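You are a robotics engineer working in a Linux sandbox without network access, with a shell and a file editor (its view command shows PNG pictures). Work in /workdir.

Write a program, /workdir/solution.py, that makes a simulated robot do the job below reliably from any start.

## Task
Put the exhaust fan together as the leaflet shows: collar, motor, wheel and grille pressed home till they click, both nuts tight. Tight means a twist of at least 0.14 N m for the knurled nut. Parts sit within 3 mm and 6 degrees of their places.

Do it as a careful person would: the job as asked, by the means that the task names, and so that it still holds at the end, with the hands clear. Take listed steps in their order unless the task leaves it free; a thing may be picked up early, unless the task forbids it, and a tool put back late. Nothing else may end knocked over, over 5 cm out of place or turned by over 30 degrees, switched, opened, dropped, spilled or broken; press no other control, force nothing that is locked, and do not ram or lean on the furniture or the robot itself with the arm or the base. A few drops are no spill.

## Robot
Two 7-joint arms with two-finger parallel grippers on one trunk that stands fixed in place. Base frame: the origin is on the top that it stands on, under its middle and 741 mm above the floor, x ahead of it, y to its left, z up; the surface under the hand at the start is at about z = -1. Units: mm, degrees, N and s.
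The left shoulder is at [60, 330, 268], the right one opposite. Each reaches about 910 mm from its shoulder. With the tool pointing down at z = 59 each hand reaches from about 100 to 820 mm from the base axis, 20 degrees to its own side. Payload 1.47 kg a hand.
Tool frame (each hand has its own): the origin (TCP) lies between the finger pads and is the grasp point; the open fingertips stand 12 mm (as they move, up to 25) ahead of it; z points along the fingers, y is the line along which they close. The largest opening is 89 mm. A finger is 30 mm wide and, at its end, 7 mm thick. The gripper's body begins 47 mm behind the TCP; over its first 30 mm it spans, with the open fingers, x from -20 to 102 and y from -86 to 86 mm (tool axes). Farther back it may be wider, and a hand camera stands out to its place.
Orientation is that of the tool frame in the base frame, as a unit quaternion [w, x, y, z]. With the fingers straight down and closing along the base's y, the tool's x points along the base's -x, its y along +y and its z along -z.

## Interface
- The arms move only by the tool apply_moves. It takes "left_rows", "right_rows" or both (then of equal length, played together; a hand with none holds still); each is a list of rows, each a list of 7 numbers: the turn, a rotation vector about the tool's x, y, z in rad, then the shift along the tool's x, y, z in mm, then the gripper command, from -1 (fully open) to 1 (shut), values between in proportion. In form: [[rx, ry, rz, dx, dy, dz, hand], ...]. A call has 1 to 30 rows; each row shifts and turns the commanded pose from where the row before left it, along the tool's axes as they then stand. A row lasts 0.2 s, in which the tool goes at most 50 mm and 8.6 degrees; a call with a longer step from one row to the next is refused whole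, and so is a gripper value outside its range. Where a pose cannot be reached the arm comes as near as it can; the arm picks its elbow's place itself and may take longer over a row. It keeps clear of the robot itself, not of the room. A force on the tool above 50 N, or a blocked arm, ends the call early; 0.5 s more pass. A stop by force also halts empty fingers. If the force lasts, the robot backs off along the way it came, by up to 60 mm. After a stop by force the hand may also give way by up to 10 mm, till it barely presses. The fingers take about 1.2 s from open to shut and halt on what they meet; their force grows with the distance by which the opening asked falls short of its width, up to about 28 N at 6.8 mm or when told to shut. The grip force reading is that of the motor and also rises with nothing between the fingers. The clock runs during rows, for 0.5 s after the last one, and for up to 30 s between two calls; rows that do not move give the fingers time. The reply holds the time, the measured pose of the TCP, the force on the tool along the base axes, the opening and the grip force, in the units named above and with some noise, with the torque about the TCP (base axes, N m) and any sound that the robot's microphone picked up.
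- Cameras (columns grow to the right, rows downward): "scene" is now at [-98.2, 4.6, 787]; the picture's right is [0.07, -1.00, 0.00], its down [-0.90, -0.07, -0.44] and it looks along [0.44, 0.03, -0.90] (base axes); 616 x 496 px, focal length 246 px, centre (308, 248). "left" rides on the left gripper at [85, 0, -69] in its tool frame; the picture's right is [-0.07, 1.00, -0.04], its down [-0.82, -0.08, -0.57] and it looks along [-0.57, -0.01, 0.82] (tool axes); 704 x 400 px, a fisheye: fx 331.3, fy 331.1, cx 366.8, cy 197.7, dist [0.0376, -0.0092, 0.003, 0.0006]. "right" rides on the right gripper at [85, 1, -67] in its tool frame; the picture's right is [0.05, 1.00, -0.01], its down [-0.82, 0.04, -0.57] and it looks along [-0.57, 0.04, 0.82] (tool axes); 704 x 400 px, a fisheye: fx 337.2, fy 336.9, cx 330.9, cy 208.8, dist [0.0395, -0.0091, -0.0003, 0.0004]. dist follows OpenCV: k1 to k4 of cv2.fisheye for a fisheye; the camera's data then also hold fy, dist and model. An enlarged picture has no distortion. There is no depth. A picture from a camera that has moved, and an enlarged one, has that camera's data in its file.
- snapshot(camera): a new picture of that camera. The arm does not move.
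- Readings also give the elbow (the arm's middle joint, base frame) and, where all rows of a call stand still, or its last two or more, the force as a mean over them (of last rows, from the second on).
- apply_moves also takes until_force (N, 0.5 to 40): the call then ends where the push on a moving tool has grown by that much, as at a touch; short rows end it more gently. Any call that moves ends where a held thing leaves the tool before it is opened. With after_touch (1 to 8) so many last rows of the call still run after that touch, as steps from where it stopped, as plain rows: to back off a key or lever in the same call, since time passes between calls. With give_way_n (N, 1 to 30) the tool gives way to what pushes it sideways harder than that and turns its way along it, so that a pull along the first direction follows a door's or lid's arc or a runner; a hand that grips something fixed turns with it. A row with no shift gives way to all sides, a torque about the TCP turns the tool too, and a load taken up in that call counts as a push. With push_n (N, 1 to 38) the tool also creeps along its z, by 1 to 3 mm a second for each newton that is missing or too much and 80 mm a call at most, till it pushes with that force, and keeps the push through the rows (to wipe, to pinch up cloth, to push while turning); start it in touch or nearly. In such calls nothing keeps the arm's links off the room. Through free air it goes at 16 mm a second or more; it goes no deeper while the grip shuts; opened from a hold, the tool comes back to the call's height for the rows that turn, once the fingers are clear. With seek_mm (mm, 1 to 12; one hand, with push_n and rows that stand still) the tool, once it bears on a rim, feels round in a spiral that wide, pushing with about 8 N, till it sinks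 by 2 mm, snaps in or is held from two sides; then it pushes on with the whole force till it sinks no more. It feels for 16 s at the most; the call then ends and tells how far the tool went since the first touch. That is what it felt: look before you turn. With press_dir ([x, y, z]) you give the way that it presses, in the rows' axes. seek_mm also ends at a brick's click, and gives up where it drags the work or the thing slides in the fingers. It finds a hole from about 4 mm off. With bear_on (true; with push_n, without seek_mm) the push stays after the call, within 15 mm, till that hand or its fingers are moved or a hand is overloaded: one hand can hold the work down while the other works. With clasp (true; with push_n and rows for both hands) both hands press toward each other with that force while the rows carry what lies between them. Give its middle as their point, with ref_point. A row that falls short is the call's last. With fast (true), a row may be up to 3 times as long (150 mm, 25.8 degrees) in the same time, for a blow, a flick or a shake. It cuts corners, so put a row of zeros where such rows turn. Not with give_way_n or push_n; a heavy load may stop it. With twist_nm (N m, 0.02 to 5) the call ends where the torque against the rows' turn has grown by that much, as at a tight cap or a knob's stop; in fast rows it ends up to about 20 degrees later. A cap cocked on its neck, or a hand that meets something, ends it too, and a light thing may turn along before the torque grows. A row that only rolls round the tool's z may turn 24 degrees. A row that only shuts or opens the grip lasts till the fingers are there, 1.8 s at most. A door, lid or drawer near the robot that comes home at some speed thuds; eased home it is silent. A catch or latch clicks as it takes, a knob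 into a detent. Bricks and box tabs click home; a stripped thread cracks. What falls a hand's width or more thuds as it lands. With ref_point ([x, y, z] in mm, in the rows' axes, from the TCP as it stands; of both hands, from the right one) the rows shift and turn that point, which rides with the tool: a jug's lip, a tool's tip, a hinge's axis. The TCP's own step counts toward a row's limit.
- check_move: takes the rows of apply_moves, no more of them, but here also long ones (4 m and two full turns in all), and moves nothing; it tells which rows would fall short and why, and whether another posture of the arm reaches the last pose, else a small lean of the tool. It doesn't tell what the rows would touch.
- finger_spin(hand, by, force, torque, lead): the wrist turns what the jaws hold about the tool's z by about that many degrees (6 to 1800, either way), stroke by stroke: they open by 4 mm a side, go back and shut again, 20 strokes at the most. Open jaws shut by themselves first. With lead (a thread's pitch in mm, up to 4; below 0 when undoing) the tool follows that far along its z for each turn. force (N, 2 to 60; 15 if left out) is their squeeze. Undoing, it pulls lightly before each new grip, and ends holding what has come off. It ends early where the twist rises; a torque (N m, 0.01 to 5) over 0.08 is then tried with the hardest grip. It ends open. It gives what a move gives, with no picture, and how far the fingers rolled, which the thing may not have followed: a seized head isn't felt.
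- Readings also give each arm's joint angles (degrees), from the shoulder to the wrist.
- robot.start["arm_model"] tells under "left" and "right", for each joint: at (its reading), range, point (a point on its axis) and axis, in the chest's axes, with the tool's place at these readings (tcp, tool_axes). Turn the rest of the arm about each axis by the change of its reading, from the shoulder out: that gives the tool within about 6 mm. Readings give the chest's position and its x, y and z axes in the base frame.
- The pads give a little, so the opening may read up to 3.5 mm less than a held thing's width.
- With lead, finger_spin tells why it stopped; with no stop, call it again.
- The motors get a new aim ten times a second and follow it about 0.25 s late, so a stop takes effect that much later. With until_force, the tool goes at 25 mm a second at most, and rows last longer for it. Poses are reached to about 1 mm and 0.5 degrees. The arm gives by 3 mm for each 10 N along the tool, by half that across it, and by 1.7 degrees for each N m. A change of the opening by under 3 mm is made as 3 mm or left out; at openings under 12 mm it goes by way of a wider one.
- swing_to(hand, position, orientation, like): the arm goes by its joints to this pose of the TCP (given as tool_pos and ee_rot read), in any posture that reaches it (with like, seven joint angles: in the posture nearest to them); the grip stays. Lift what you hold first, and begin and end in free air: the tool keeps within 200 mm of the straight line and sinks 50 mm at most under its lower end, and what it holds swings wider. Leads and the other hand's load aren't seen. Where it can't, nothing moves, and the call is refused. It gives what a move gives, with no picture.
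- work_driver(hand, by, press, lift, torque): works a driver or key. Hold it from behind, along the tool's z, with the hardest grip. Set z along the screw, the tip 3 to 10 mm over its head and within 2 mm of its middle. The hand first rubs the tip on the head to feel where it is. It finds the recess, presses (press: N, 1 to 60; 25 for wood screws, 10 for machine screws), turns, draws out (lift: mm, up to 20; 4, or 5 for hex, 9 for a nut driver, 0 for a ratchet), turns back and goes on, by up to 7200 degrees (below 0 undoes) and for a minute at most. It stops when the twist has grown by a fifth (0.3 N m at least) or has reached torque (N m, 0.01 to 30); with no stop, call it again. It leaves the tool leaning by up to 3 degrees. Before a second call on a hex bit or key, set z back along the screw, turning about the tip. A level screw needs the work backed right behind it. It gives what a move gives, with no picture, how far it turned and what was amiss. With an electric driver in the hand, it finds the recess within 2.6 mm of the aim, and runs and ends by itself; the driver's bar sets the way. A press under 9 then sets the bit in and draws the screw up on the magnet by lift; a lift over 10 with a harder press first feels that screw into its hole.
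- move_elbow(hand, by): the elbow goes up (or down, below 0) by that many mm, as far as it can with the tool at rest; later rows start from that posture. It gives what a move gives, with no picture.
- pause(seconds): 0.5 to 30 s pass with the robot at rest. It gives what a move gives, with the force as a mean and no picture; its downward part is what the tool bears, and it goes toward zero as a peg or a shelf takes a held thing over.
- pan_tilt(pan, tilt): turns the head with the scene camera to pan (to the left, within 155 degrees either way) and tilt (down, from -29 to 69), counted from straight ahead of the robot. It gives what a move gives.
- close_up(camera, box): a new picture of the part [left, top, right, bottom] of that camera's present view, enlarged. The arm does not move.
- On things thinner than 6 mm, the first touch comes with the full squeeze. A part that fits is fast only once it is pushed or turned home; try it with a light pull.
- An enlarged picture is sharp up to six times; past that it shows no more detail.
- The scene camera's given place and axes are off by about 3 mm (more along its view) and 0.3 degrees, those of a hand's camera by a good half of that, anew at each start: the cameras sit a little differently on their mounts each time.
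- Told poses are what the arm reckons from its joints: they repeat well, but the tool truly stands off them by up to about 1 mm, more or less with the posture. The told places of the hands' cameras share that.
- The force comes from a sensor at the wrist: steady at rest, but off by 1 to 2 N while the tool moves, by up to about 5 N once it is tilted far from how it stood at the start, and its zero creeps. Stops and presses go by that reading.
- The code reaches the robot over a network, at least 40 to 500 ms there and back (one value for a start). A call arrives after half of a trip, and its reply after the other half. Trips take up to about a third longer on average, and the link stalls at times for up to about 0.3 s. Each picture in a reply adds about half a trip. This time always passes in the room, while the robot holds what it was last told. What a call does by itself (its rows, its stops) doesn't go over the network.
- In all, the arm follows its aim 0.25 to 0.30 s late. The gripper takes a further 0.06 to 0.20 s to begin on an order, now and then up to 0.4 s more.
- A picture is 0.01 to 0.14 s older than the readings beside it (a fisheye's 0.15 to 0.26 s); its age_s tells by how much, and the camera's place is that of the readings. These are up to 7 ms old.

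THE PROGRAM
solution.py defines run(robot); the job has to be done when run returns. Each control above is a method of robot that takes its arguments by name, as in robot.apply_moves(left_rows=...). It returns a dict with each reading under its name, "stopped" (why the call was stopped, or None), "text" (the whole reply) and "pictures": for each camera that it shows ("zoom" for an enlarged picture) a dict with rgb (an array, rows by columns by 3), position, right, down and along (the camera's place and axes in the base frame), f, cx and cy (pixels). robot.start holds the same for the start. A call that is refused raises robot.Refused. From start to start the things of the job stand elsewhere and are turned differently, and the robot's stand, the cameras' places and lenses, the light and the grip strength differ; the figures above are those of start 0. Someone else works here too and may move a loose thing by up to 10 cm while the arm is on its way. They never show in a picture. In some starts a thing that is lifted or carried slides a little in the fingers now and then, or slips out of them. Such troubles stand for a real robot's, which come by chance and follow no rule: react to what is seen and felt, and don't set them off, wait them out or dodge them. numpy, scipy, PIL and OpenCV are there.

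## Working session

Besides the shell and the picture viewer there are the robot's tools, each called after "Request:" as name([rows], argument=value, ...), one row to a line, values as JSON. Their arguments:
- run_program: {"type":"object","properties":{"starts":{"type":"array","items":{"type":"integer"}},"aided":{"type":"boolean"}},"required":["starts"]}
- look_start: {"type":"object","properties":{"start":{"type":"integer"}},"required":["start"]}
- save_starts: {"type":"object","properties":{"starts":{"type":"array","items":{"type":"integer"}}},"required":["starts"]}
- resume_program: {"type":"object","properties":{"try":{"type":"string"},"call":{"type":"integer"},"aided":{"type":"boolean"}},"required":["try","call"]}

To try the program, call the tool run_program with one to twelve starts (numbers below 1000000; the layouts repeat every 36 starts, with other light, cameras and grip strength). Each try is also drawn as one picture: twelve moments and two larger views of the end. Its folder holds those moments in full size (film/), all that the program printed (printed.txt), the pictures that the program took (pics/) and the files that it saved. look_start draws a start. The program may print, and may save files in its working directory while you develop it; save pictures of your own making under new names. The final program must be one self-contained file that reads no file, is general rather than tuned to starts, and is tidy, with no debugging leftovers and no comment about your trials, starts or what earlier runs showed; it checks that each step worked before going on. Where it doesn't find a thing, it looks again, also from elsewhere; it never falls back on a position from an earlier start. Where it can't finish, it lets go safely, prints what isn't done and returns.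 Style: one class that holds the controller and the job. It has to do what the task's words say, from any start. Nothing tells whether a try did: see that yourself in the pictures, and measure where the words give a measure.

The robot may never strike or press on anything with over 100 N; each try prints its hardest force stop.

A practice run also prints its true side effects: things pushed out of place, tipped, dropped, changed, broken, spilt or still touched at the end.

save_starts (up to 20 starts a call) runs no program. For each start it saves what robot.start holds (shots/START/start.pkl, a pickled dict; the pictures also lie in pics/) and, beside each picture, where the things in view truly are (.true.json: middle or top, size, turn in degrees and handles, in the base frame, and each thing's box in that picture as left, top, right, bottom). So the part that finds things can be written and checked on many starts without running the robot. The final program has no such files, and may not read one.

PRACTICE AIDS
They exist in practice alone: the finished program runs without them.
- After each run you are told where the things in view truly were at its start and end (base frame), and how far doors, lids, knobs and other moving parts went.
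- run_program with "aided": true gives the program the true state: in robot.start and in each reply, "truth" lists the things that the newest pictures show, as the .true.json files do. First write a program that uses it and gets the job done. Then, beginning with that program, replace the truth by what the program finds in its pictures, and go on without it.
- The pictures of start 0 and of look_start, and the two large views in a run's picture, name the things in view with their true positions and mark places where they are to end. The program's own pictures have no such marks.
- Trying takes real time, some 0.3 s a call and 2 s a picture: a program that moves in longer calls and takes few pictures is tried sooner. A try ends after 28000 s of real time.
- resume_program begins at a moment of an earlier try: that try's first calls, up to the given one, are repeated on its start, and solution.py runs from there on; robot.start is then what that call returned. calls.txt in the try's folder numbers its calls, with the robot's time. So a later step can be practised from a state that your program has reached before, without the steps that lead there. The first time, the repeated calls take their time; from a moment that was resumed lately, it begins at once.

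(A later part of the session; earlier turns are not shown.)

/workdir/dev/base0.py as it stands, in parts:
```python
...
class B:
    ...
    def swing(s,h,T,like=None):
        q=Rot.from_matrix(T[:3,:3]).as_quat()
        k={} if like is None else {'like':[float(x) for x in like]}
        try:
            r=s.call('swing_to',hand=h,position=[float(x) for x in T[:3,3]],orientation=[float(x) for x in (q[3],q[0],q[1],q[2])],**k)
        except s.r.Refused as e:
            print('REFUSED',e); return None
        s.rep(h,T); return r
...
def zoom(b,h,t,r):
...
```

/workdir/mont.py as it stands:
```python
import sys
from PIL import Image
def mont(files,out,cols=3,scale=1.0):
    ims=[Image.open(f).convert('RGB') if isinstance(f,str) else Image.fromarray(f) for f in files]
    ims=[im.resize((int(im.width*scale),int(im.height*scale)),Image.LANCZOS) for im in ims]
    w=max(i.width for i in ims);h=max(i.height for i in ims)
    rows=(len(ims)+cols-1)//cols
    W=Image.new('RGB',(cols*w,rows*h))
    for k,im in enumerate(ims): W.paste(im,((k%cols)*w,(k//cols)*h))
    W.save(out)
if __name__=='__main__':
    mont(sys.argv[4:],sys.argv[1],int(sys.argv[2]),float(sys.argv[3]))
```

View /workdir/v/a.png

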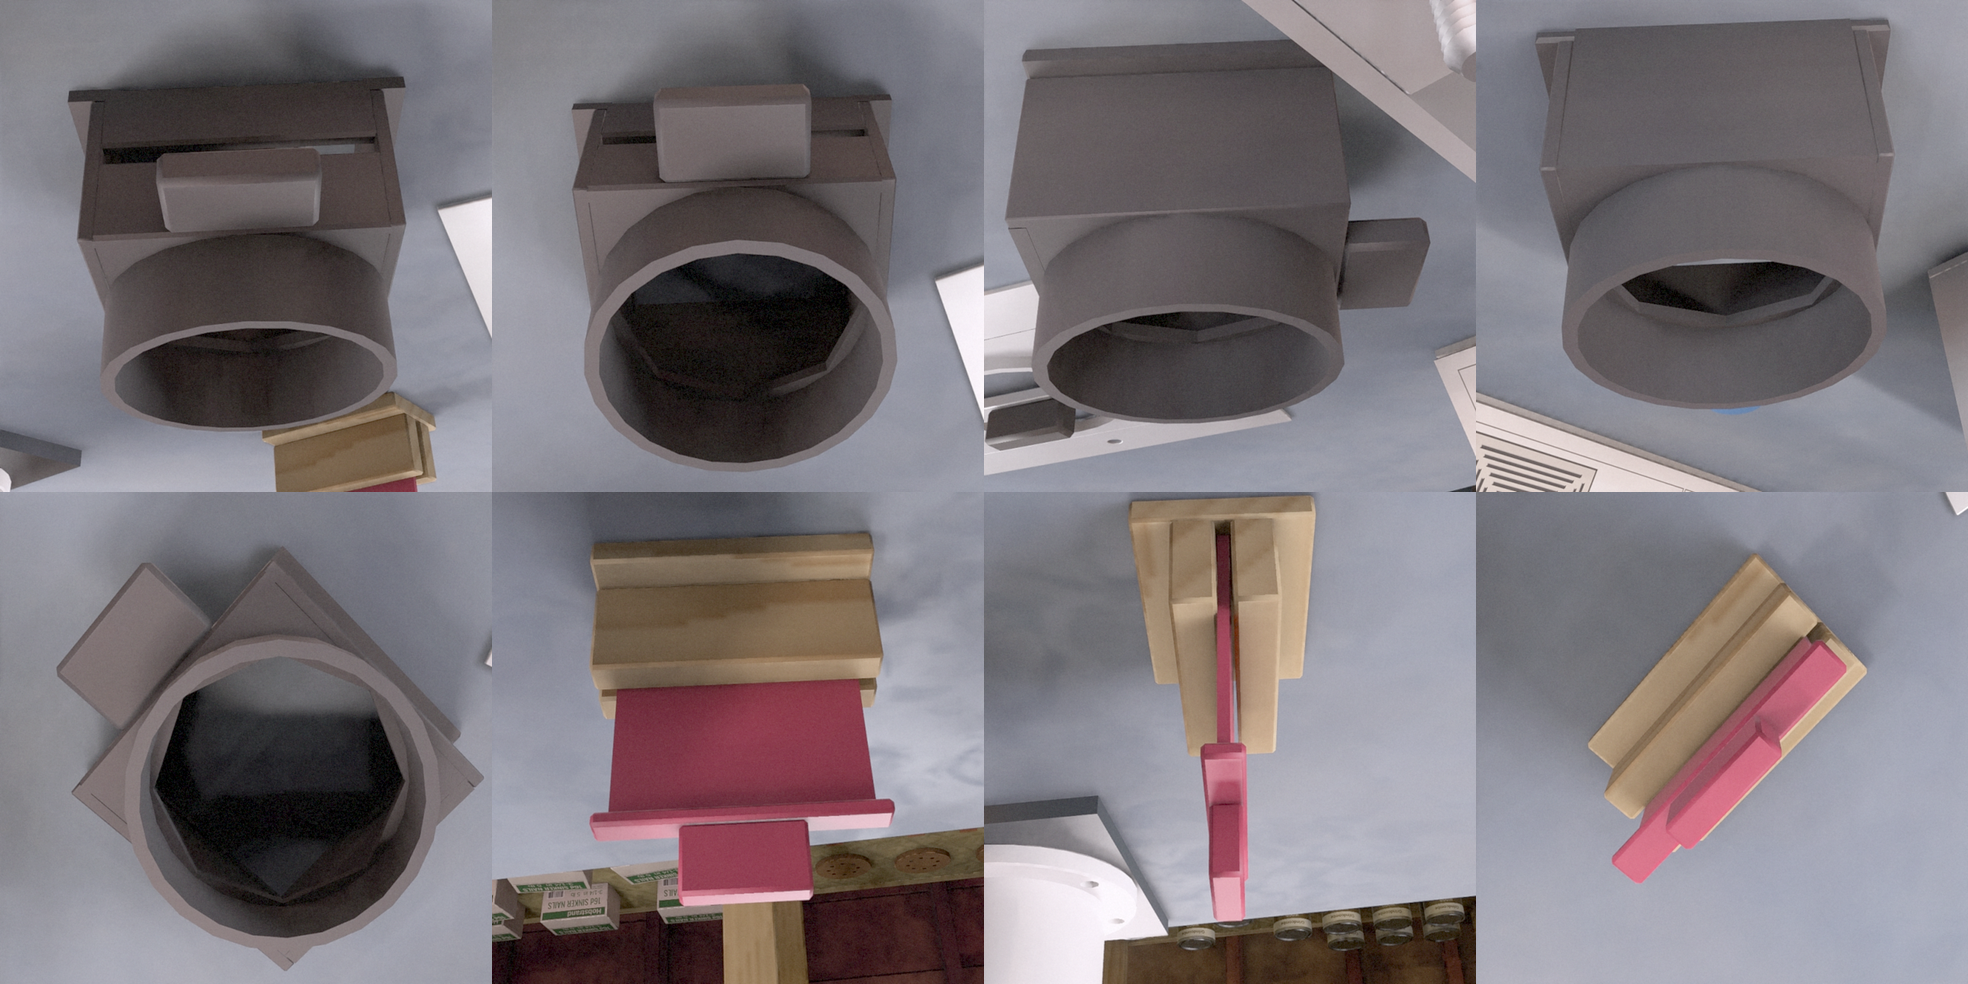

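View /workdir/v/b.png

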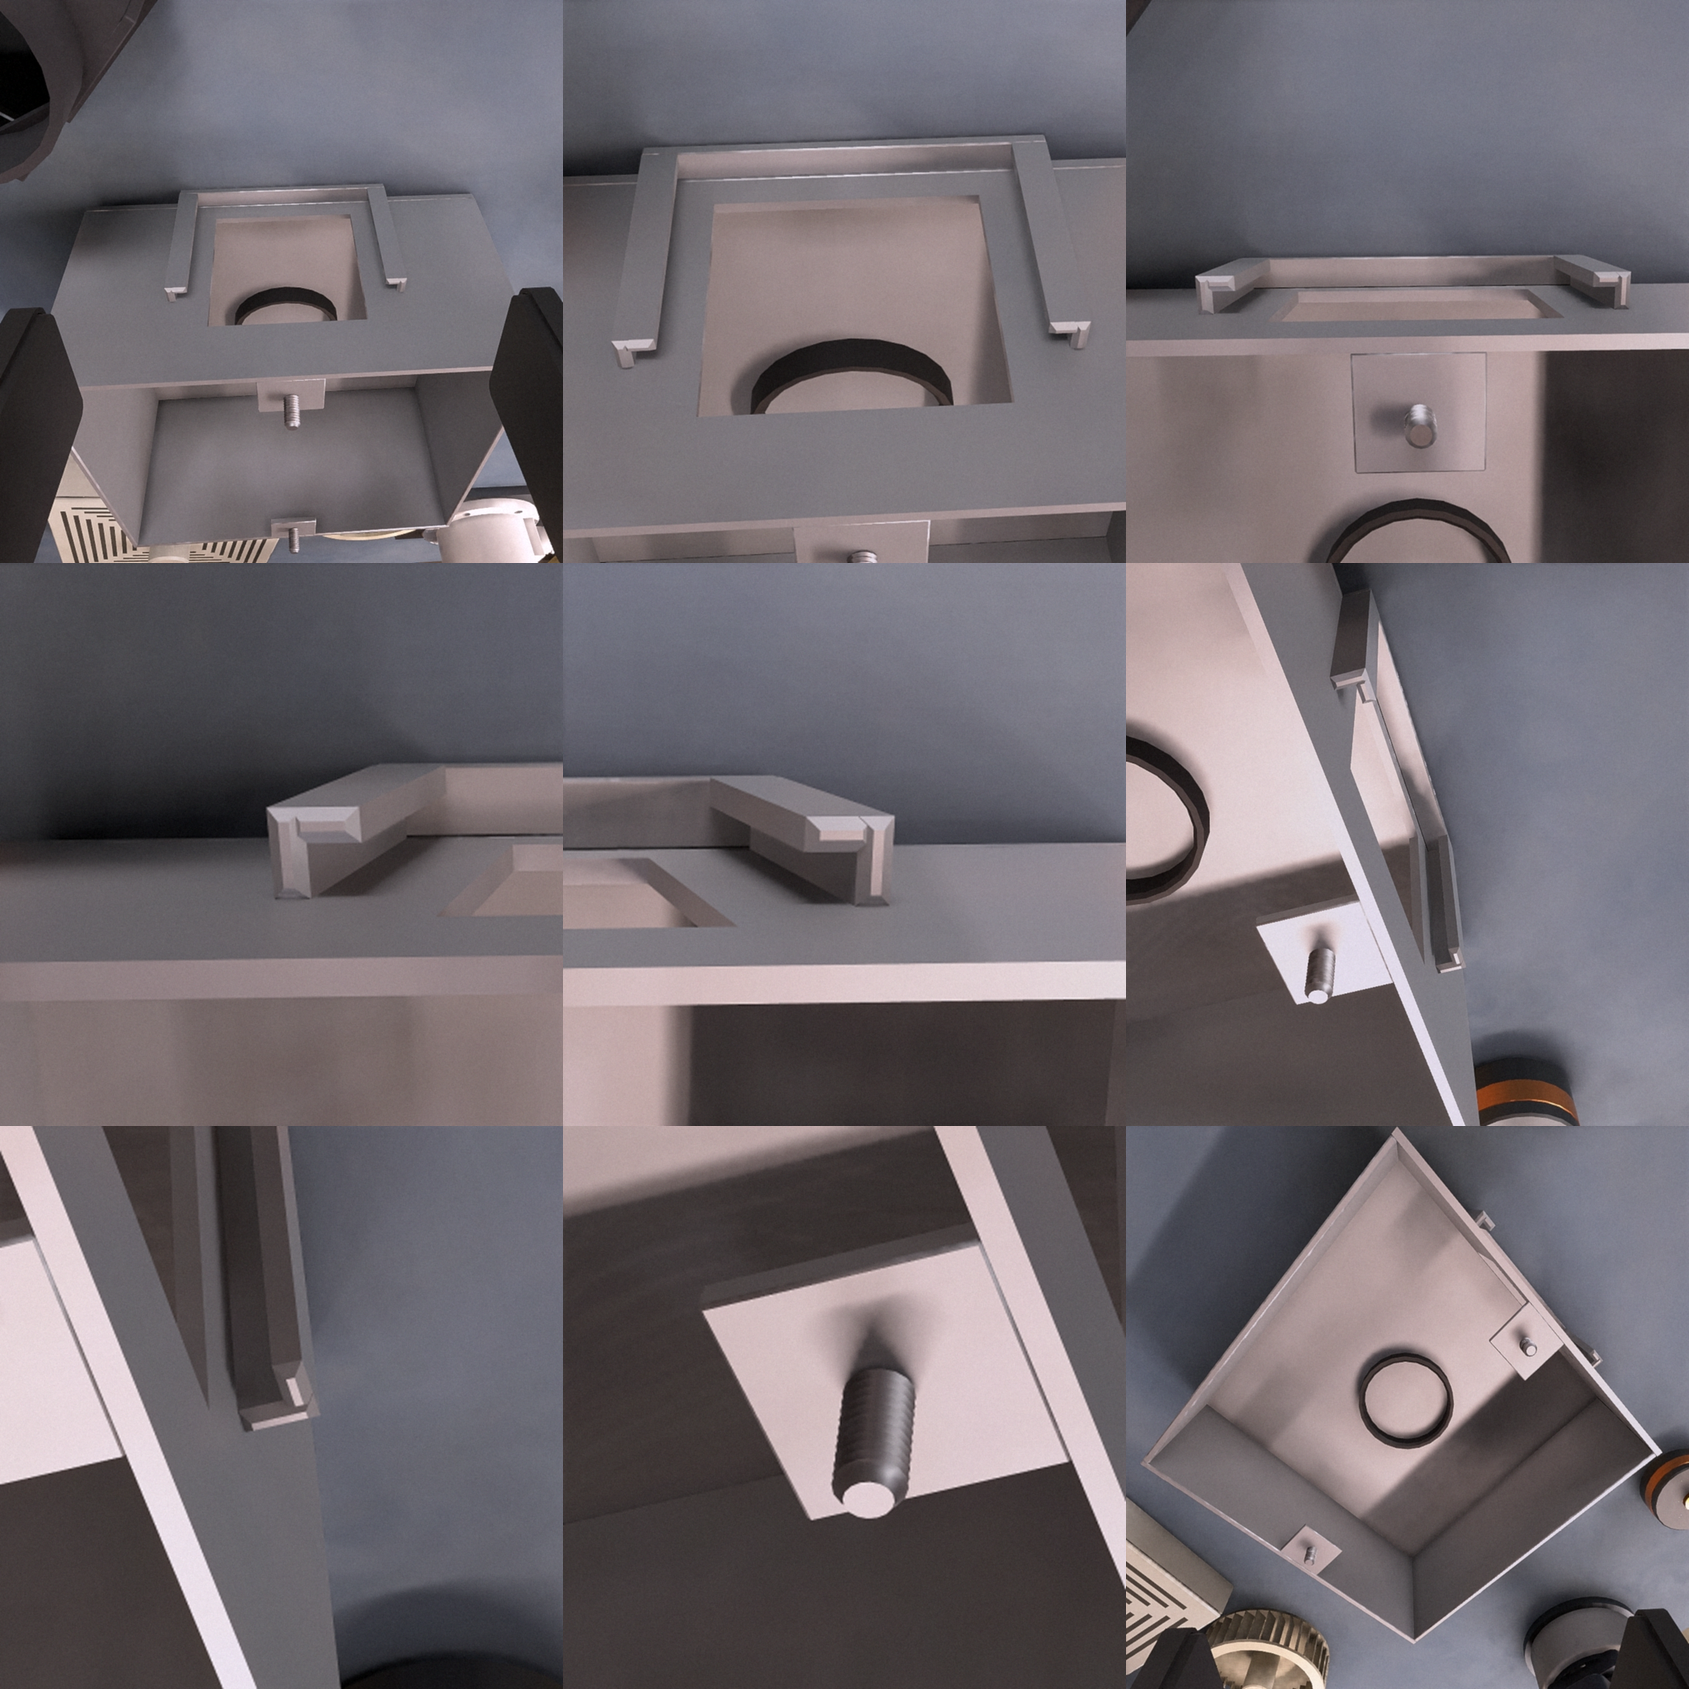

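```bash
cd /workdir; python3 - <<'E'
import glob,numpy as np
from PIL import Image
from mont import mont
fs=sorted(glob.glob('runs/006_start25/pics/*zoom.png'))
mont(fs[17:],'v/b.png',4,0.65)
E
```

```text
(no output)
```

View /workdir/v/b.png

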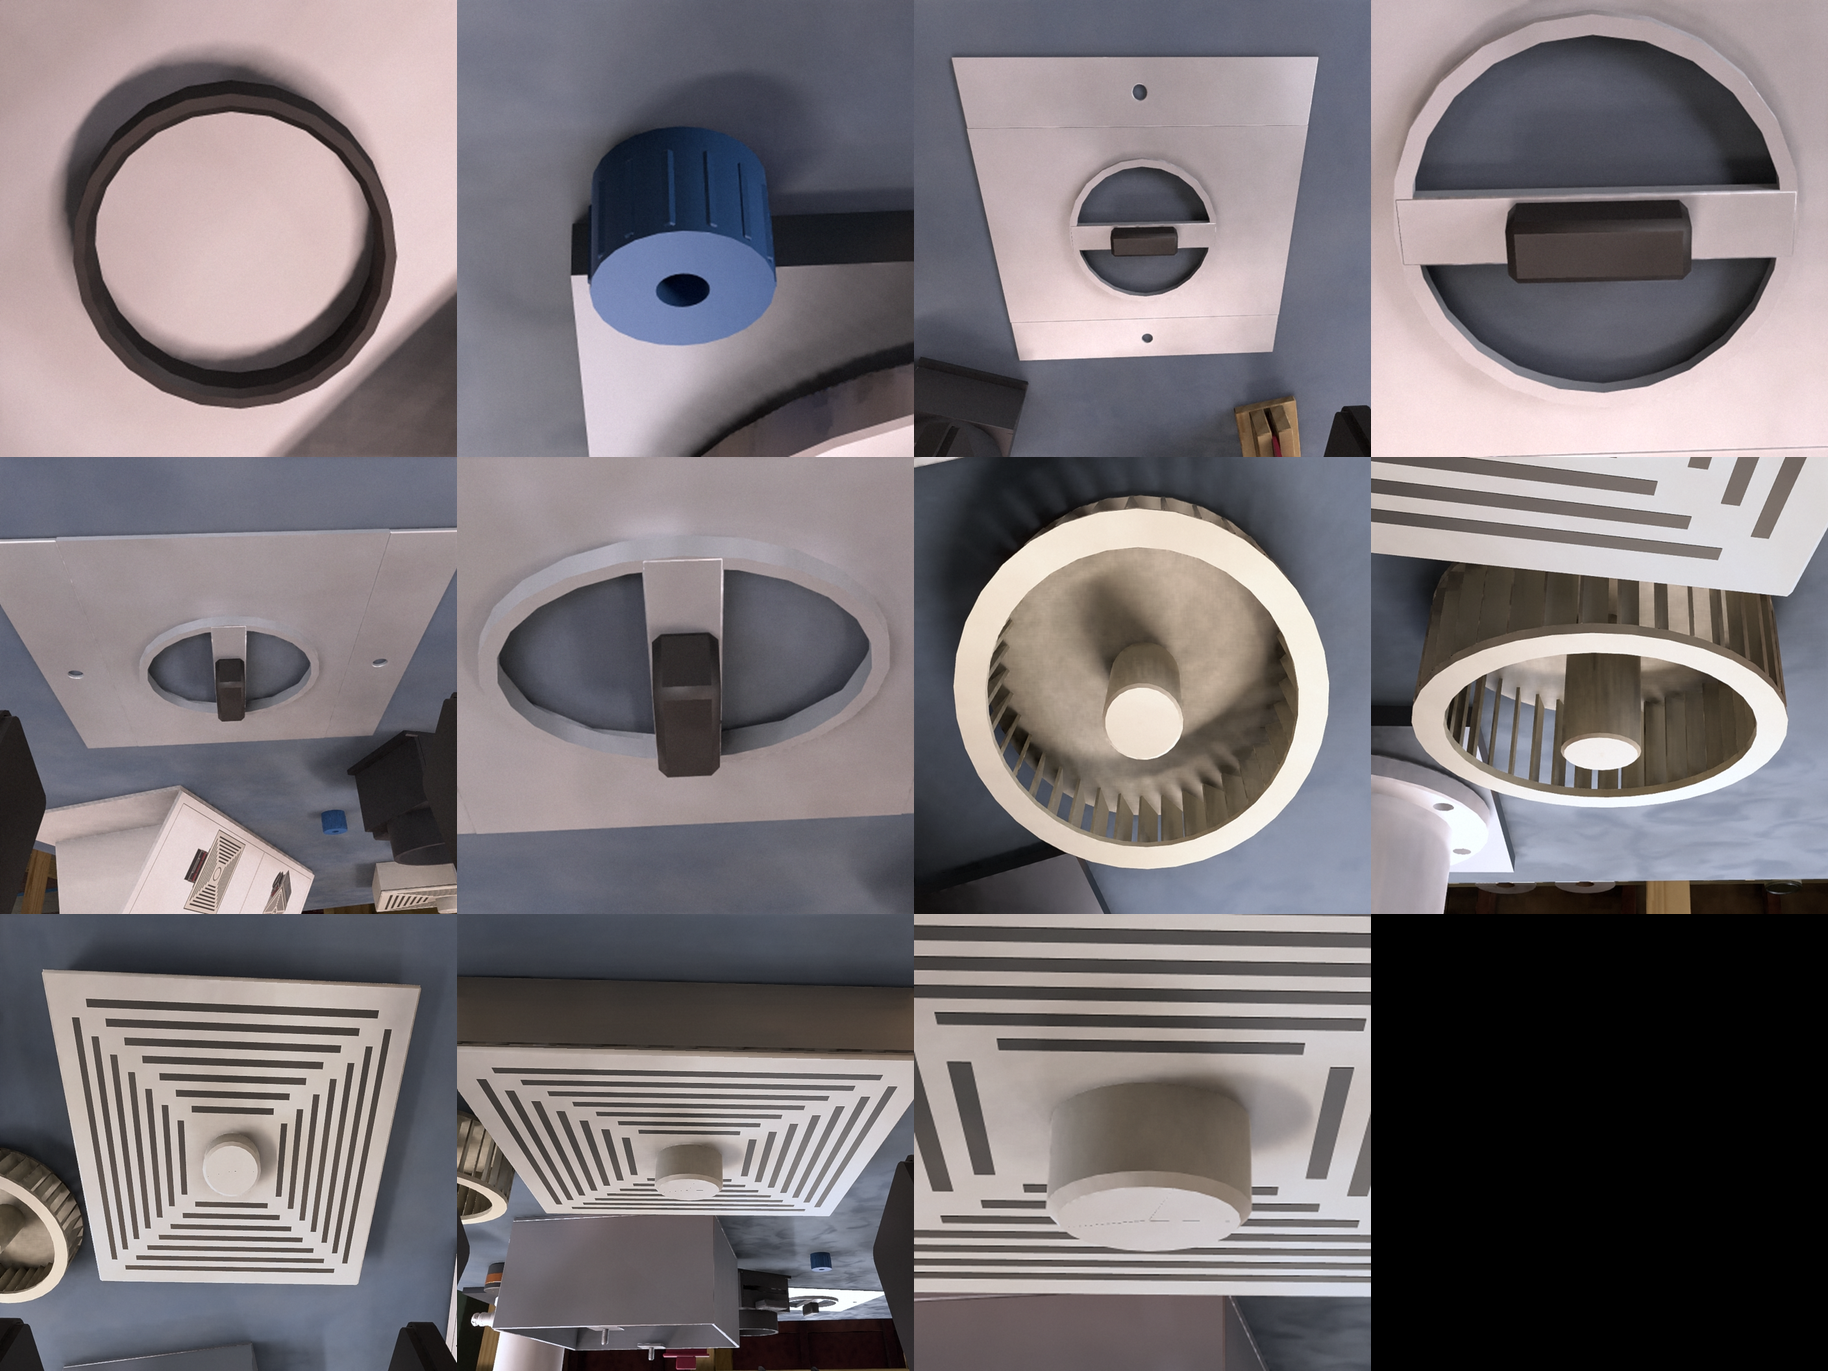

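```bash
cd /workdir; mkdir -p src; cat > src/a_geometry.py <<'E'
"""Assembles the exhaust fan: collar, flap, motor, wheel, inlet plate, two nuts, grille.

Lengths are in mm, angles in degrees, poses are 4 x 4 matrices in the base frame.
"""
import itertools
from types import SimpleNamespace

import cv2
import numpy as np
from scipy.spatial.transform import Rotation

UP = np.array([0.0, 0.0, 1.0])


# ---------------------------------------------------------------- poses

def shift(x=0.0, y=0.0, z=0.0):
    pose = np.eye(4)
    pose[:3, 3] = x, y, z
    return pose


def turn(axis, degrees):
    i = 'xyz'.index(axis)
    j, k = (i + 1) % 3, (i + 2) % 3
    pose = np.eye(4)
    pose[j, j] = pose[k, k] = np.cos(np.radians(degrees))
    pose[k, j] = np.sin(np.radians(degrees))
    pose[j, k] = -pose[k, j]
    return pose


def inverse(pose):
    back = np.eye(4)
    back[:3, :3] = pose[:3, :3].T
    back[:3, 3] = -pose[:3, :3].T @ pose[:3, 3]
    return back


def apply(pose, points):
    return np.asarray(points, float) @ pose[:3, :3].T + pose[:3, 3]


def from_step(step):
    """The pose of a step (shift x, y, z, then rotation vector in degrees)."""
    pose = shift(*step[:3])
    pose[:3, :3] = Rotation.from_rotvec(step[3:], degrees=True).as_matrix()
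    return pose


def to_step(pose):
    return np.r_[pose[:3, 3], Rotation.from_matrix(pose[:3, :3]).as_rotvec(degrees=True)]


def apart(a, b):
    """Distance and angle between two poses."""
    step = to_step(inverse(a) @ b)
    return norm(step[:3]), norm(step[3:])


def between(a, b, share):
    return a @ from_step(share * to_step(inverse(a) @ b))


def norm(vectors):
    return np.linalg.norm(vectors, axis=-1)


def heading(vector):
    return np.degrees(np.arctan2(vector[1], vector[0]))


def wrap(degrees):
    return (degrees + 180.0) % 360.0 - 180.0


def lean(axis):
    """Angle between an axis and the vertical."""
    return np.degrees(np.arccos(np.clip(axis[2], -1, 1)))


# ---------------------------------------------------------------- shapes

def box(x, y, z):
    """A block; each extent is (from, to), or one number for as much to either side."""
    low, high = np.array([e if np.ndim(e) else (-e, e) for e in (x, y, z)], float).T
    return SimpleNamespace(low=np.minimum(low, high), high=np.maximum(low, high), axis=None)


def tube(outer, span, inner=0.0, at=(0.0, 0.0), axis=2):
    """A cylinder or tube along one of the part's axes."""
    across = [i for i in range(3) if i != axis]
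    low, high = np.zeros(3), np.zeros(3)
    low[across], high[across] = np.subtract(at, outer), np.add(at, outer)
    low[axis], high[axis] = span
    return SimpleNamespace(low=low, high=high, axis=axis, across=across, at=np.array(at, float),
                           outer=outer, inner=inner)


def distance(solids, points):
    """Signed distance from each point to the nearest of the solids."""
    nearest = np.full(points.shape[:-1], np.inf)
    for s in solids:
        out = np.maximum(s.low - points, points - s.high)
        if s.axis is not None:
            radius = norm(points[..., s.across] - s.at)
            wall = np.maximum(radius - s.outer, s.inner - radius) if s.inner else radius - s.outer
            out = np.stack([out[..., s.axis], wall], -1)
        nearest = np.minimum(nearest, norm(np.maximum(out, 0)) + np.minimum(out.max(-1), 0))
    return nearest


def hidden(solids, points, eye, skin=0.12):
    """Which points have one of the solids between them and the eye."""
    ray = eye - points
    ray = np.where(np.abs(ray) < 1e-9, 1e-9, ray)
    blocked = np.zeros(len(points), bool)

    def in_circle(s, radius):
        start, way = points[:, s.across] - s.at, ray[:, s.across]
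        a, b, c = (way * way).sum(1), (start * way).sum(1), (start * start).sum(1) - radius ** 2
        root = np.sqrt(np.maximum(b * b - a * c, 0))
        return (-b - root) / a, (-b + root) / a

    for s in solids:
        if (s.high - s.low).min() <= 2 * skin:
            continue
        a, b = (s.low + skin - points) / ray, (s.high - skin - points) / ray
        enter, leave = np.maximum(np.minimum(a, b).max(1), 0), np.minimum(np.maximum(a, b).min(1), 1)
        solid = True
        if s.axis is not None:
            a, b = in_circle(s, s.outer - skin)
            enter, leave = np.maximum(enter, a), np.minimum(leave, b)
            if s.inner:
                a, b = in_circle(s, s.inner + skin)
                solid = (enter < a) | (leave > b)
        blocked |= (leave > enter) & solid
    return blocked


def creases(solids, spacing):
    """Points on the edges of a body and the edges' directions there."""
    points, along, sideways, drawn = [], [], [], []
    axes = np.eye(3)

    def add(p, direction, side, flat):
        points.append(p)
        along.append(np.broadcast_to(direction, p.shape))
        sideways.append(np.broadcast_to(side, p.shape))
        drawn.append(np.full(len(p), flat))

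    for s in solids:
        size = s.high - s.low
        if s.axis is None:
            for i in np.flatnonzero(size >= spacing):
                j, k = (i + 1) % 3, (i + 2) % 3
                count = int(size[i] / spacing)
                for u, v in itertools.product({s.low[j], s.high[j]}, {s.low[k], s.high[k]}):
                    run = s.low[i] + (np.arange(count) + 0.5) / count * size[i]
                    add(np.outer(run, axes[i]) + u * axes[j] + v * axes[k], axes[i], axes[j], size.min() == 0)
            continue
        u, v = axes[s.across]
        for radius, level in itertools.product({s.inner, s.outer} - {0}, {s.low[s.axis], s.high[s.axis]}):
            angle = np.linspace(0, 2 * np.pi, max(16, int(2 * np.pi * radius / spacing)), endpoint=False)[:, None]
            radial = np.cos(angle) * u + np.sin(angle) * v
            add(radius * radial + s.at @ [u, v] + level * axes[s.axis], np.cross(axes[s.axis], radial), radial,
                size.min() == 0)
    points, along, sideways, drawn = map(np.concatenate, (points, along, sideways, drawn))
    third = np.cross(along, sideways)
    filled = sum(distance(solids, points + 0.2 * (a * sideways + b * third)) < 0
                 for a in (-1, 1) for b in (-1, 1))
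    real = drawn | (filled % 2 == 1)
    return points[real], along[real]


def outlines(solids, eye, spacing):
    """Points on the lines where round solids turn away from the eye, and their directions."""
    points, along = [np.zeros((0, 3))], [np.zeros((0, 3))]
    for s in solids:
        if s.axis is None:
            continue
        toward = eye[s.across] - s.at
        count = int((s.high - s.low)[s.axis] / spacing)
        if norm(toward) <= s.outer or count < 2:
            continue
        for side in (-1, 1):
            angle = np.arctan2(toward[1], toward[0]) + side * np.arccos(s.outer / norm(toward))
            line = np.zeros((count, 3))
            line[:, s.across] = s.at + s.outer * np.array([np.cos(angle), np.sin(angle)])
            line[:, s.axis] = np.linspace(s.low[s.axis], s.high[s.axis], 2 * count + 1)[1::2]
            points.append(line)
            along.append(np.tile(np.eye(3)[s.axis], (count, 1)))
    return np.concatenate(points), np.concatenate(along)
E
cat > dev/measure.py <<'E'
import sys,json,glob
sys.path.insert(0,'src')
from a_geometry import *
from PIL import Image
np.set_printoptions(precision=2,suppress=True,linewidth=200)
def load(f):
    c=json.load(open(f.replace('.png','.json'))); T=np.eye(4); T[:3,:3]=Rotation.from_matrix(np.array([c['right'],c['down'],c['along']]).T).as_matrix(); T[:3,3]=c['position']
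    rgb=np.array(Image.open(f).convert('RGB'))
    return SimpleNamespace(rgb=rgb,T=T,f=c['f'],c=np.array([c['cx'],c['cy']])-0.5,img=cv2.GaussianBlur(np.sqrt(rgb.astype(np.float32)+20)*16,(0,0),1.0))
def proj(p,T,P):
    q=apply(inverse(T),P); return p.c+p.f*q[:,:2]/q[:,2:]
def run(model,prm,pose,files,fixed=(),out='v/a.png',sp=1.5,R0=3.0,camsig=(1,1,1,.15,.15,.15),show=None,cols=3,scale=.7,mount0=None):
    pics=[load(f) for f in files]; names=[k for k in prm if k not in fixed]; prm=dict(prm); prm0=dict(prm)
    n=len(pics); x=np.zeros(12+6*n); 
    if mount0 is not None: x[6:12]=mount0
    x0=x.copy()
    sig=np.r_[[2,2,1,.3,.3,2],camsig,np.tile([.3,.3,.3,.04,.04,.04],n),[3]*len(names)]
    def samples(prm,ref=None):
        S=model(**prm); res=[]
        for i,s in enumerate(S):
            if ref is None:
                P,D=creases([s],sp)
                if s.axis is not None:
                    r=norm(P[:,s.across]-s.at); inn=np.abs(r-s.outer)>1e-6
                    res.append((((P-s.low)/np.maximum(s.high-s.low,1e-9)),D,(P[:,s.across]-s.at)/r[:,None],inn))
                else: res.append((((P-s.low)/np.maximum(s.high-s.low,1e-9)),D,None,None))
            else:
                U,D,rad,inn=ref[i]; P=s.low+U*(s.high-s.low)
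                if rad is not None: P[:,s.across]=s.at+rad*np.where(inn,s.inner,s.outer)[:,None]
                res.append(P)
        return res if ref is None else np.concatenate(res)
    for R in R0*np.array([1,.8,.6,.45,.3,.2,.15,.1,.1,.1]):
        S=model(**prm); ref=samples(prm); P=samples(prm,ref); D=np.concatenate([r[1] for r in ref])
        C,_=creases(S,sp); from scipy.spatial import cKDTree
        real=cKDTree(C).query(P)[0]<1e-3
        dP=[(samples({**prm,k:prm[k]+.01},ref)-P)/.01 for k in names]
        H=np.diag(1/sig**2); g=-np.r_[x-x0,[prm[k]-prm0[k] for k in names]]/sig**2; ims=[]; stat=[]
        for i,p in enumerate(pics):
            def rel(x): return inverse(pose@from_step(x[:6]))@p.T@from_step(x[6:12])@from_step(x[12+6*i:18+6*i])
            T=rel(x); ok=real&~hidden(S,P,T[:3,3]); uv=proj(p,T,P); ok&=(uv>5).all(1)&(uv<np.array(p.rgb.shape[1::-1])-5).all(1)
            Q=P[ok]; uv=uv[ok]; t=proj(p,T,Q+D[ok]*.1)-uv; t/=norm(t)[:,None]; nn=t[:,::-1]*[1,-1]
            k=p.f/np.median(norm(Q-T[:3,3])); sg=max(R*k/2,1.0); W=int(3*sg)+3; s=np.arange(-W,W+1)
            prof=0
            for a in (-3,-1.5,0,1.5,3):
                m=(uv[:,None]+s[None,:,None]*nn[:,None]+a*t[:,None]).astype(np.float32); prof=prof+cv2.remap(p.img,m[...,0],m[...,1],cv2.INTER_LINEAR,borderMode=cv2.BORDER_REPLICATE)/5
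            G=norm(prof[:,2:]-prof[:,:-2]); a,b,c=G[:,:-2],G[:,1:-1],G[:,2:]; pk=(b>a)&(b>=c); off=s[2:-2]+np.where(pk,.5*(a-c)/np.minimum(a-2*b+c,-1e-6),0)
            w=pk*b**4/(b**4+4.**4)*np.exp(-off**2/2/sg**2); tot=w.sum(1); e=(w*off).sum(1)/(tot+1e-9); wt=tot/(tot+.1)
            J=np.zeros((len(Q),len(sig)))
            for j in [*range(12),*range(12+6*i,18+6*i)]:
                y=x.copy(); y[j]+=.01; J[:,j]=((proj(p,rel(y),Q)-uv)*nn).sum(1)/.01
            for j,d in enumerate(dP): J[:,len(x)+j]=((proj(p,T,Q+d[ok]*.01)-uv)*nn).sum(1)/.01
            w2=wt/max(sg,.3*k)**2; H+=J.T@(J*w2[:,None]); g+=J.T@(w2*e); stat.append((round(float(wt.mean()),2),round(float(np.sqrt((wt*e*e).sum()/wt.sum())/k),2)))
            im=((p.rgb/255.)**.7*255).astype(np.uint8)
            for u,v in zip(uv,wt): cv2.circle(im,tuple((u*16).astype(int)),20,(0,255,0) if v>.5 else (255,0,0),-1,cv2.LINE_AA,4)
            ims.append(im)
        d=np.linalg.solve(H,g); x+=d[:len(x)]
        for k,v in zip(names,d[len(x):]): prm[k]+=v
    print({k:round(float(v),2) for k,v in prm.items()}); print('pose',x[:6],'mount',x[6:12],'maxview',np.abs(x[12:].reshape(-1,6)).max(0)); print(stat)
    sys.path.insert(0,'.'); from mont import mont
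    mont([ims[i] for i in (show or range(n))],out,cols,scale); return prm
def F(*n,d='runs/006_start25'): return [f'{d}/pics/{i:03d}_zoom.png' for i in n]
E
cat > dev/m1.py <<'E'
from measure import *
def housing(o,i,h,fl,wy,w0,w1,rx,lx,ry,ryi,ly,rh,sh,ex,ey,e0,e1,sx,st,ro,ri,rt):
    S=[box(o,o,(0,fl)),box((-o,-i),o,(0,h)),box((i,o),o,(0,w0)),box((i,o),o,(w1,h)),box((o,rx),ry,(0,sh)),tube(ro,(fl,rt),ri)]
    for s in (-1,1):
        S+=[box(o,(s*i,s*o),(0,h)),box((i,o),(s*wy,s*o),(0,h)),box((o,rx),(s*ryi,s*ry),(0,rh)),box((lx,rx),(s*ly,s*ry),(0,rh)),box((s*ex,s*i),ey,(e0,e1)),tube(2,(e1,st),at=(s*sx,0))]
    return S
run(housing,dict(o=95,i=92,h=92,fl=3,wy=32,w0=12,w1=76,rx=103,lx=100,ry=49,ryi=46,ly=41,rh=62,sh=6,ex=68,ey=13,e0=89,e1=92,sx=78,st=107,ro=30,ri=27,rt=11),shift(281,-48,-8.4)@turn('z',-87)@shift(-4),F(54,55,61,69,77,78,62,63),fixed=('o',),show=[0,2,3,4],cols=2,scale=1,R0=5)
E
python3 dev/m1.py; grep -o '"foot_top_z": [^]]*]' shots/25/pics/000_scene.true.json | head -3
```

```text
{'o': 95.0, 'i': 91.97, 'h': 94.49, 'fl': 3.04, 'wy': 32.01, 'w0': 11.48, 'w1': 71.46, 'rx': 103.52, 'lx': 100.19, 'ry': 49.03, 'ryi': 45.68, 'ly': 40.43, 'rh': 58.28, 'sh': 2.27, 'ex': 68.2, 'ey': 12.9, 'e0': 92.02, 'e1': 94.46, 'sx': 78.79, 'st': 105.0, 'ro': 30.26, 'ri': 27.4, 'rt': 12.48}
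pose [-0.52 -0.37  0.33  0.02 -0.07 -0.38] mount [ 0.35 -0.39  0.2   0.08 -0.16 -0.07] maxview [0.22 0.59 1.14 0.06 0.05 0.03]
[(0.75, 0.24), (0.83, 0.13), (0.87, 0.11), (0.82, 0.12), (0.85, 0.28), (0.67, 0.26), (0.88, 0.05), (0.91, 0.05)]
"foot_top_z": [-8.0, 99.0]
"foot_top_z": [0.0, 88.0]
"foot_top_z": [-8.0, 15.0]
```

View /workdir/v/a.png

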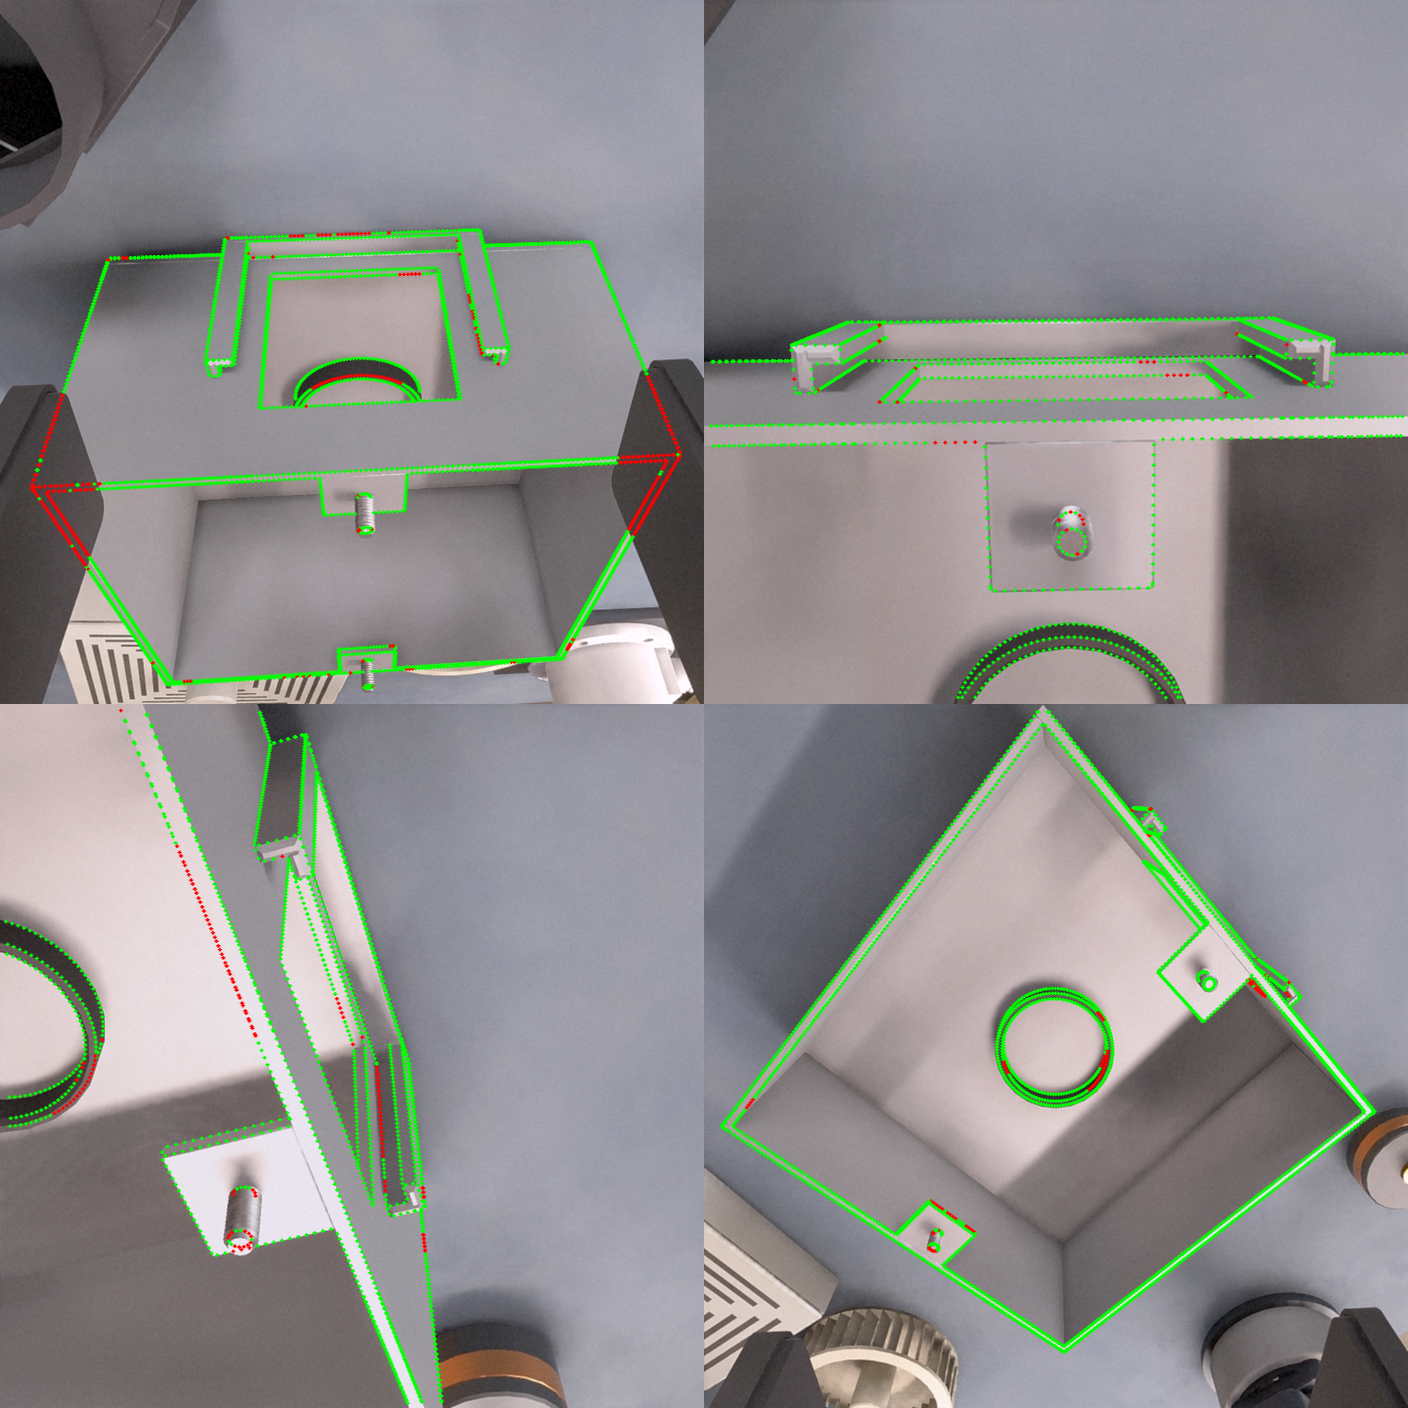

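```bash
cd /workdir; cat > dev/m2.py <<'E'
from measure import *
Z=-8.4
m0=[ 0.35,-0.39,0.2,0.08,-0.16,-0.07]
def housing(o,i,h,fl,wy,w0,w1,rx,lx,ry,ryi,ly,rh,sh,ex,ey,e0,e1,sx,st,ro,ri,rt,sr):
    S=[box(o,o,(0,fl)),box((-o,-i),o,(0,h)),box((i,o),o,(0,w0)),box((i,o),o,(w1,h)),box((o,rx),ry,(0,sh)),tube(ro,(fl,rt),ri)]
    for s in (-1,1):
        S+=[box(o,(s*i,s*o),(0,h)),box((i,o),(s*wy,s*o),(0,h)),box((o,rx),(s*ryi,s*ry),(0,rh)),box((lx,rx),(s*ly,s*ry),(0,rh)),box((s*ex,s*i),ey,(e0,e1)),tube(sr,(st,st),at=(s*sx,0))]
    return S
run(housing,dict(o=95,i=92,h=95,fl=3,wy=32,w0=12,w1=72,rx=103.4,lx=100.4,ry=49,ryi=46,ly=40.5,rh=59,sh=3,ex=68,ey=13,e0=92,e1=95,sx=79,st=107,ro=30.3,ri=27.3,rt=13,sr=1.8),shift(281,-48,Z)@turn('z',-87.38)@shift(-4.5,-.4),F(54,55,61,69,77,78,62,63,70,71),fixed=('o','h','st'),out='v/h.png',R0=1.5,mount0=m0)
def collar(w,h,d,ft,fw,fh,s0,s1,sw,t0,t1,tw,th,ro,ri,zc,e):
    S=[box((0,s0),w,(0,h)),box((s1,d),w,(0,h)),box((s0,s1),w,(0,3)),box((0,ft),fw,(0,fh)),box((t0,t1),tw,(h,th)),tube(ro,(d,e),ri,(0,zc),0)]
    return S+[box((s0,s1),(s*sw,s*w),(0,h)) for s in (-1,1)]
run(collar,dict(w=39,h=78,d=44,ft=3,fw=45,fh=78,s0=18,s1=23,sw=36,t0=33,t1=43,tw=17,th=100,ro=37,ri=34,zc=39,e=68),shift(393,-235,Z)@turn('z',51+180)@turn('y',-90)@shift(0,0,-50),F(6,12,18,24,30),fixed=('e','fw'),out='v/c.png',show=[0,1,2,4],cols=4,R0=4,mount0=m0)
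def flap(bt,bw,h,ct,cw,ch,tt,tw,th): return [box(bt,bw,(0,h)),box(ct,cw,(h,ch)),box(tt,tw,(ch,th))]
run(flap,dict(bt=1.5,bw=34,h=68,ct=5,cw=38,ch=72,tt=4,tw=15,th=88),shift(271,-465,Z+8)@turn('z',-96),F(36,42,48),fixed=('th',),out='v/f.png',cols=4,R0=4,mount0=m0)
def block(a,b,h,i,o,t): return [box(a,b,(0,h)),box((i,o),b,(h,t)),box((-i,-o),b,(h,t))]
run(block,dict(a=25,b=40,h=8,i=2.5,o=13,t=36),shift(271,-466,Z)@turn('z',-96),F(36,42,48),out='v/k.png',R0=3,mount0=m0)
def plate(a,t,ro,ri,rh,bw,b0,hx,hy,ht,sx,sr): return [box(a,a,(0,t)),tube(ro,(t,rh),ri),box(bw,ri+1,(b0,rh)),box(hx,hy,(rh,ht))]+[tube(sr,(t,t),at=(s*sx,0)) for s in(-1,1)]
run(plate,dict(a=95,t=2,ro=40,ri=37,rh=5,bw=7,b0=2,hx=5,hy=17,ht=23,sx=79,sr=4),shift(479,-426,Z)@turn('z',-18),F(89,90,96,97),fixed=('a',),out='v/p.png',cols=4,R0=4,mount0=m0)
def wheel(ro,ri,h,r0,b,hr,ht,hc): return [tube(ro,(0,b)),tube(ro,(r0,h),ri),tube(hr,(b,ht-1)),tube(hc,(ht,ht))]
run(wheel,dict(ro=54,ri=45,h=43,r0=41,b=2,hr=12,ht=46,hc=11),shift(197,214,Z),F(102,108),fixed=('ht',),out='v/w.png',cols=2,R0=4)
def grille(a,h,kr,kt,kc,s0,ds,sw,l0):
    S=[box(a,a,(0,h)),tube(kr,(h,kt-2)),tube(kc,(kt,kt))]
    for k in range(7):
        for s in (-1,1):
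            c=s0+k*ds; S+=[box((s*c-sw,s*c+sw),c-l0,(h,h)),box(c-l0,(s*c-sw,s*c+sw),(h,h))]
    return S
run(grille,dict(a=100,h=36,kr=17,kt=56,kc=15,s0=32,ds=9,sw=2,l0=7),shift(378,254,Z)@turn('z',-98),F(114,119,120),fixed=('a','kt'),out='v/g.png',show=[0,2],cols=2,R0=3)
def nut(r,i,h): return [tube(r,(0,h),i)]
run(nut,dict(r=11,i=3.3,h=17),shift(147,-279,Z),F(83),out='v/n.png',cols=1,R0=2,mount0=m0,camsig=(.3,.3,.3,.05,.05,.05))
ims=[Image.open(f'v/{k}.png') for k in 'cfpwgn']
W=Image.new('RGB',(492*4,492*4))
for im,xy in zip(ims,[(0,0),(0,1),(0,2),(0,3),(2,3),(3,1)]): W.paste(im,(492*xy[0],492*xy[1]))
W.resize((1700,1700),Image.LANCZOS).save('v/a.png')
E
python3 dev/m2.py
```

```text
{'o': 95.0, 'i': 91.98, 'h': 95.0, 'fl': 3.77, 'wy': 32.07, 'w0': 11.71, 'w1': 71.87, 'rx': 103.53, 'lx': 100.17, 'ry': 49.13, 'ryi': 45.72, 'ly': 40.56, 'rh': 58.65, 'sh': 2.39, 'ex': 68.21, 'ey': 12.89, 'e0': 92.31, 'e1': 94.94, 'sx': 78.96, 'st': 107.0, 'ro': 30.69, 'ri': 27.34, 'rt': 13.03, 'sr': 1.96}
pose [-0.26  0.04  0.55 -0.01 -0.02  0.02] mount [ 0.19 -0.12 -0.2   0.09 -0.15 -0.08] maxview [0.24 0.23 0.18 0.05 0.05 0.03]
[(0.75, 0.25), (0.8, 0.12), (0.88, 0.07), (0.83, 0.11), (0.86, 0.25), (0.68, 0.13), (0.85, 0.03), (0.9, 0.03), (0.88, 0.03), (0.8, 0.04)]
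{'w': 38.8, 'h': 77.9, 'd': 46.02, 'ft': 3.0, 'fw': 45.0, 'fh': 78.0, 's0': 19.67, 's1': 20.54, 'sw': 34.82, 't0': 37.7, 't1': 45.38, 'tw': 17.86, 'th': 99.59, 'ro': 37.82, 'ri': 34.24, 'zc': 38.95, 'e': 68.0}
pose [ 0.55  0.28 -0.06  0.44  0.01 -0.05] mount [ 0.27 -0.11  0.33  0.09 -0.11 -0.06] maxview [0.22 0.2  0.18 0.04 0.02 0.01]
[(0.81, 0.13), (0.81, 0.13), (0.8, 0.12), (0.83, 0.1), (0.82, 0.13)]
{'bt': 1.58, 'bw': 33.93, 'h': 68.52, 'ct': 4.1, 'cw': 37.67, 'ch': 70.01, 'tt': 3.79, 'tw': 15.93, 'th': 88.0}
pose [ 0.11  0.3   0.95 -0.37 -1.06  0.46] mount [ 0.94 -0.16  0.13  0.1  -0.31 -0.38] maxview [0.09 0.13 0.23 0.01 0.01 0.02]
[(0.72, 0.14), (0.79, 0.16), (0.7, 0.19)]
{'a': 24.56, 'b': 39.83, 'h': 7.82, 'i': 2.23, 'o': 13.97, 't': 34.84}
pose [-0.29  0.96  1.2   0.16 -0.03  0.48] mount [-0.31  0.55  0.01  0.21  0.1  -0.02] maxview [0.38 0.17 0.59 0.04 0.02 0.03]
[(0.72, 0.16), (0.69, 0.18), (0.77, 0.16)]
{'a': 95.0, 't': 2.14, 'ro': 40.88, 'ri': 38.31, 'rh': 2.97, 'bw': 8.38, 'b0': 4.2, 'hx': 6.83, 'hy': 19.06, 'ht': 22.12, 'sx': 78.92, 'sr': 3.86}
pose [ 1.02  1.3  -0.05 -0.01 -0.09 -0.27] mount [-0.03 -0.42 -0.16  0.17 -0.23 -0.07] maxview [0.44 0.6  1.33 0.03 0.01 0.01]
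[(0.76, 0.31), (0.52, 0.21), (0.77, 0.24), (0.66, 0.17)]
{'ro': 55.97, 'ri': 45.02, 'h': 42.86, 'r0': 40.43, 'b': 1.45, 'hr': 11.96, 'ht': 46.0, 'hc': 11.69}
pose [-0.58 -0.03  0.27  0.24  0.07  0.01] mount [ 0.21 -0.43 -0.34  0.14  0.05 -0.02] maxview [0.13 0.05 0.08 0.01 0.02 0.01]
[(0.58, 0.21), (0.34, 0.24)]
{'a': 100.0, 'h': 33.13, 'kr': 17.71, 'kt': 56.0, 'kc': 17.0, 's0': 31.9, 'ds': 9.1, 'sw': 2.25, 'l0': 7.01}
pose [ 3.89 -0.28  2.77 -0.19 -0.83  0.17] mount [-0.08  0.88  2.58 -0.24 -0.09 -0.27] maxview [0.77 0.25 1.13 0.29 0.06 0.05]
[(0.77, 0.34), (0.66, 0.32), (0.64, 0.09)]
{'r': 11.5, 'i': 3.31, 'h': 17.04}
pose [ 0.29  0.22 -0.08 -0.04  0.   -0.  ] mount [ 0.36 -0.38  0.2   0.08 -0.16 -0.07] maxview [0.01 0.01 0.   0.   0.   0.  ]
[(0.9, 0.03)]
```

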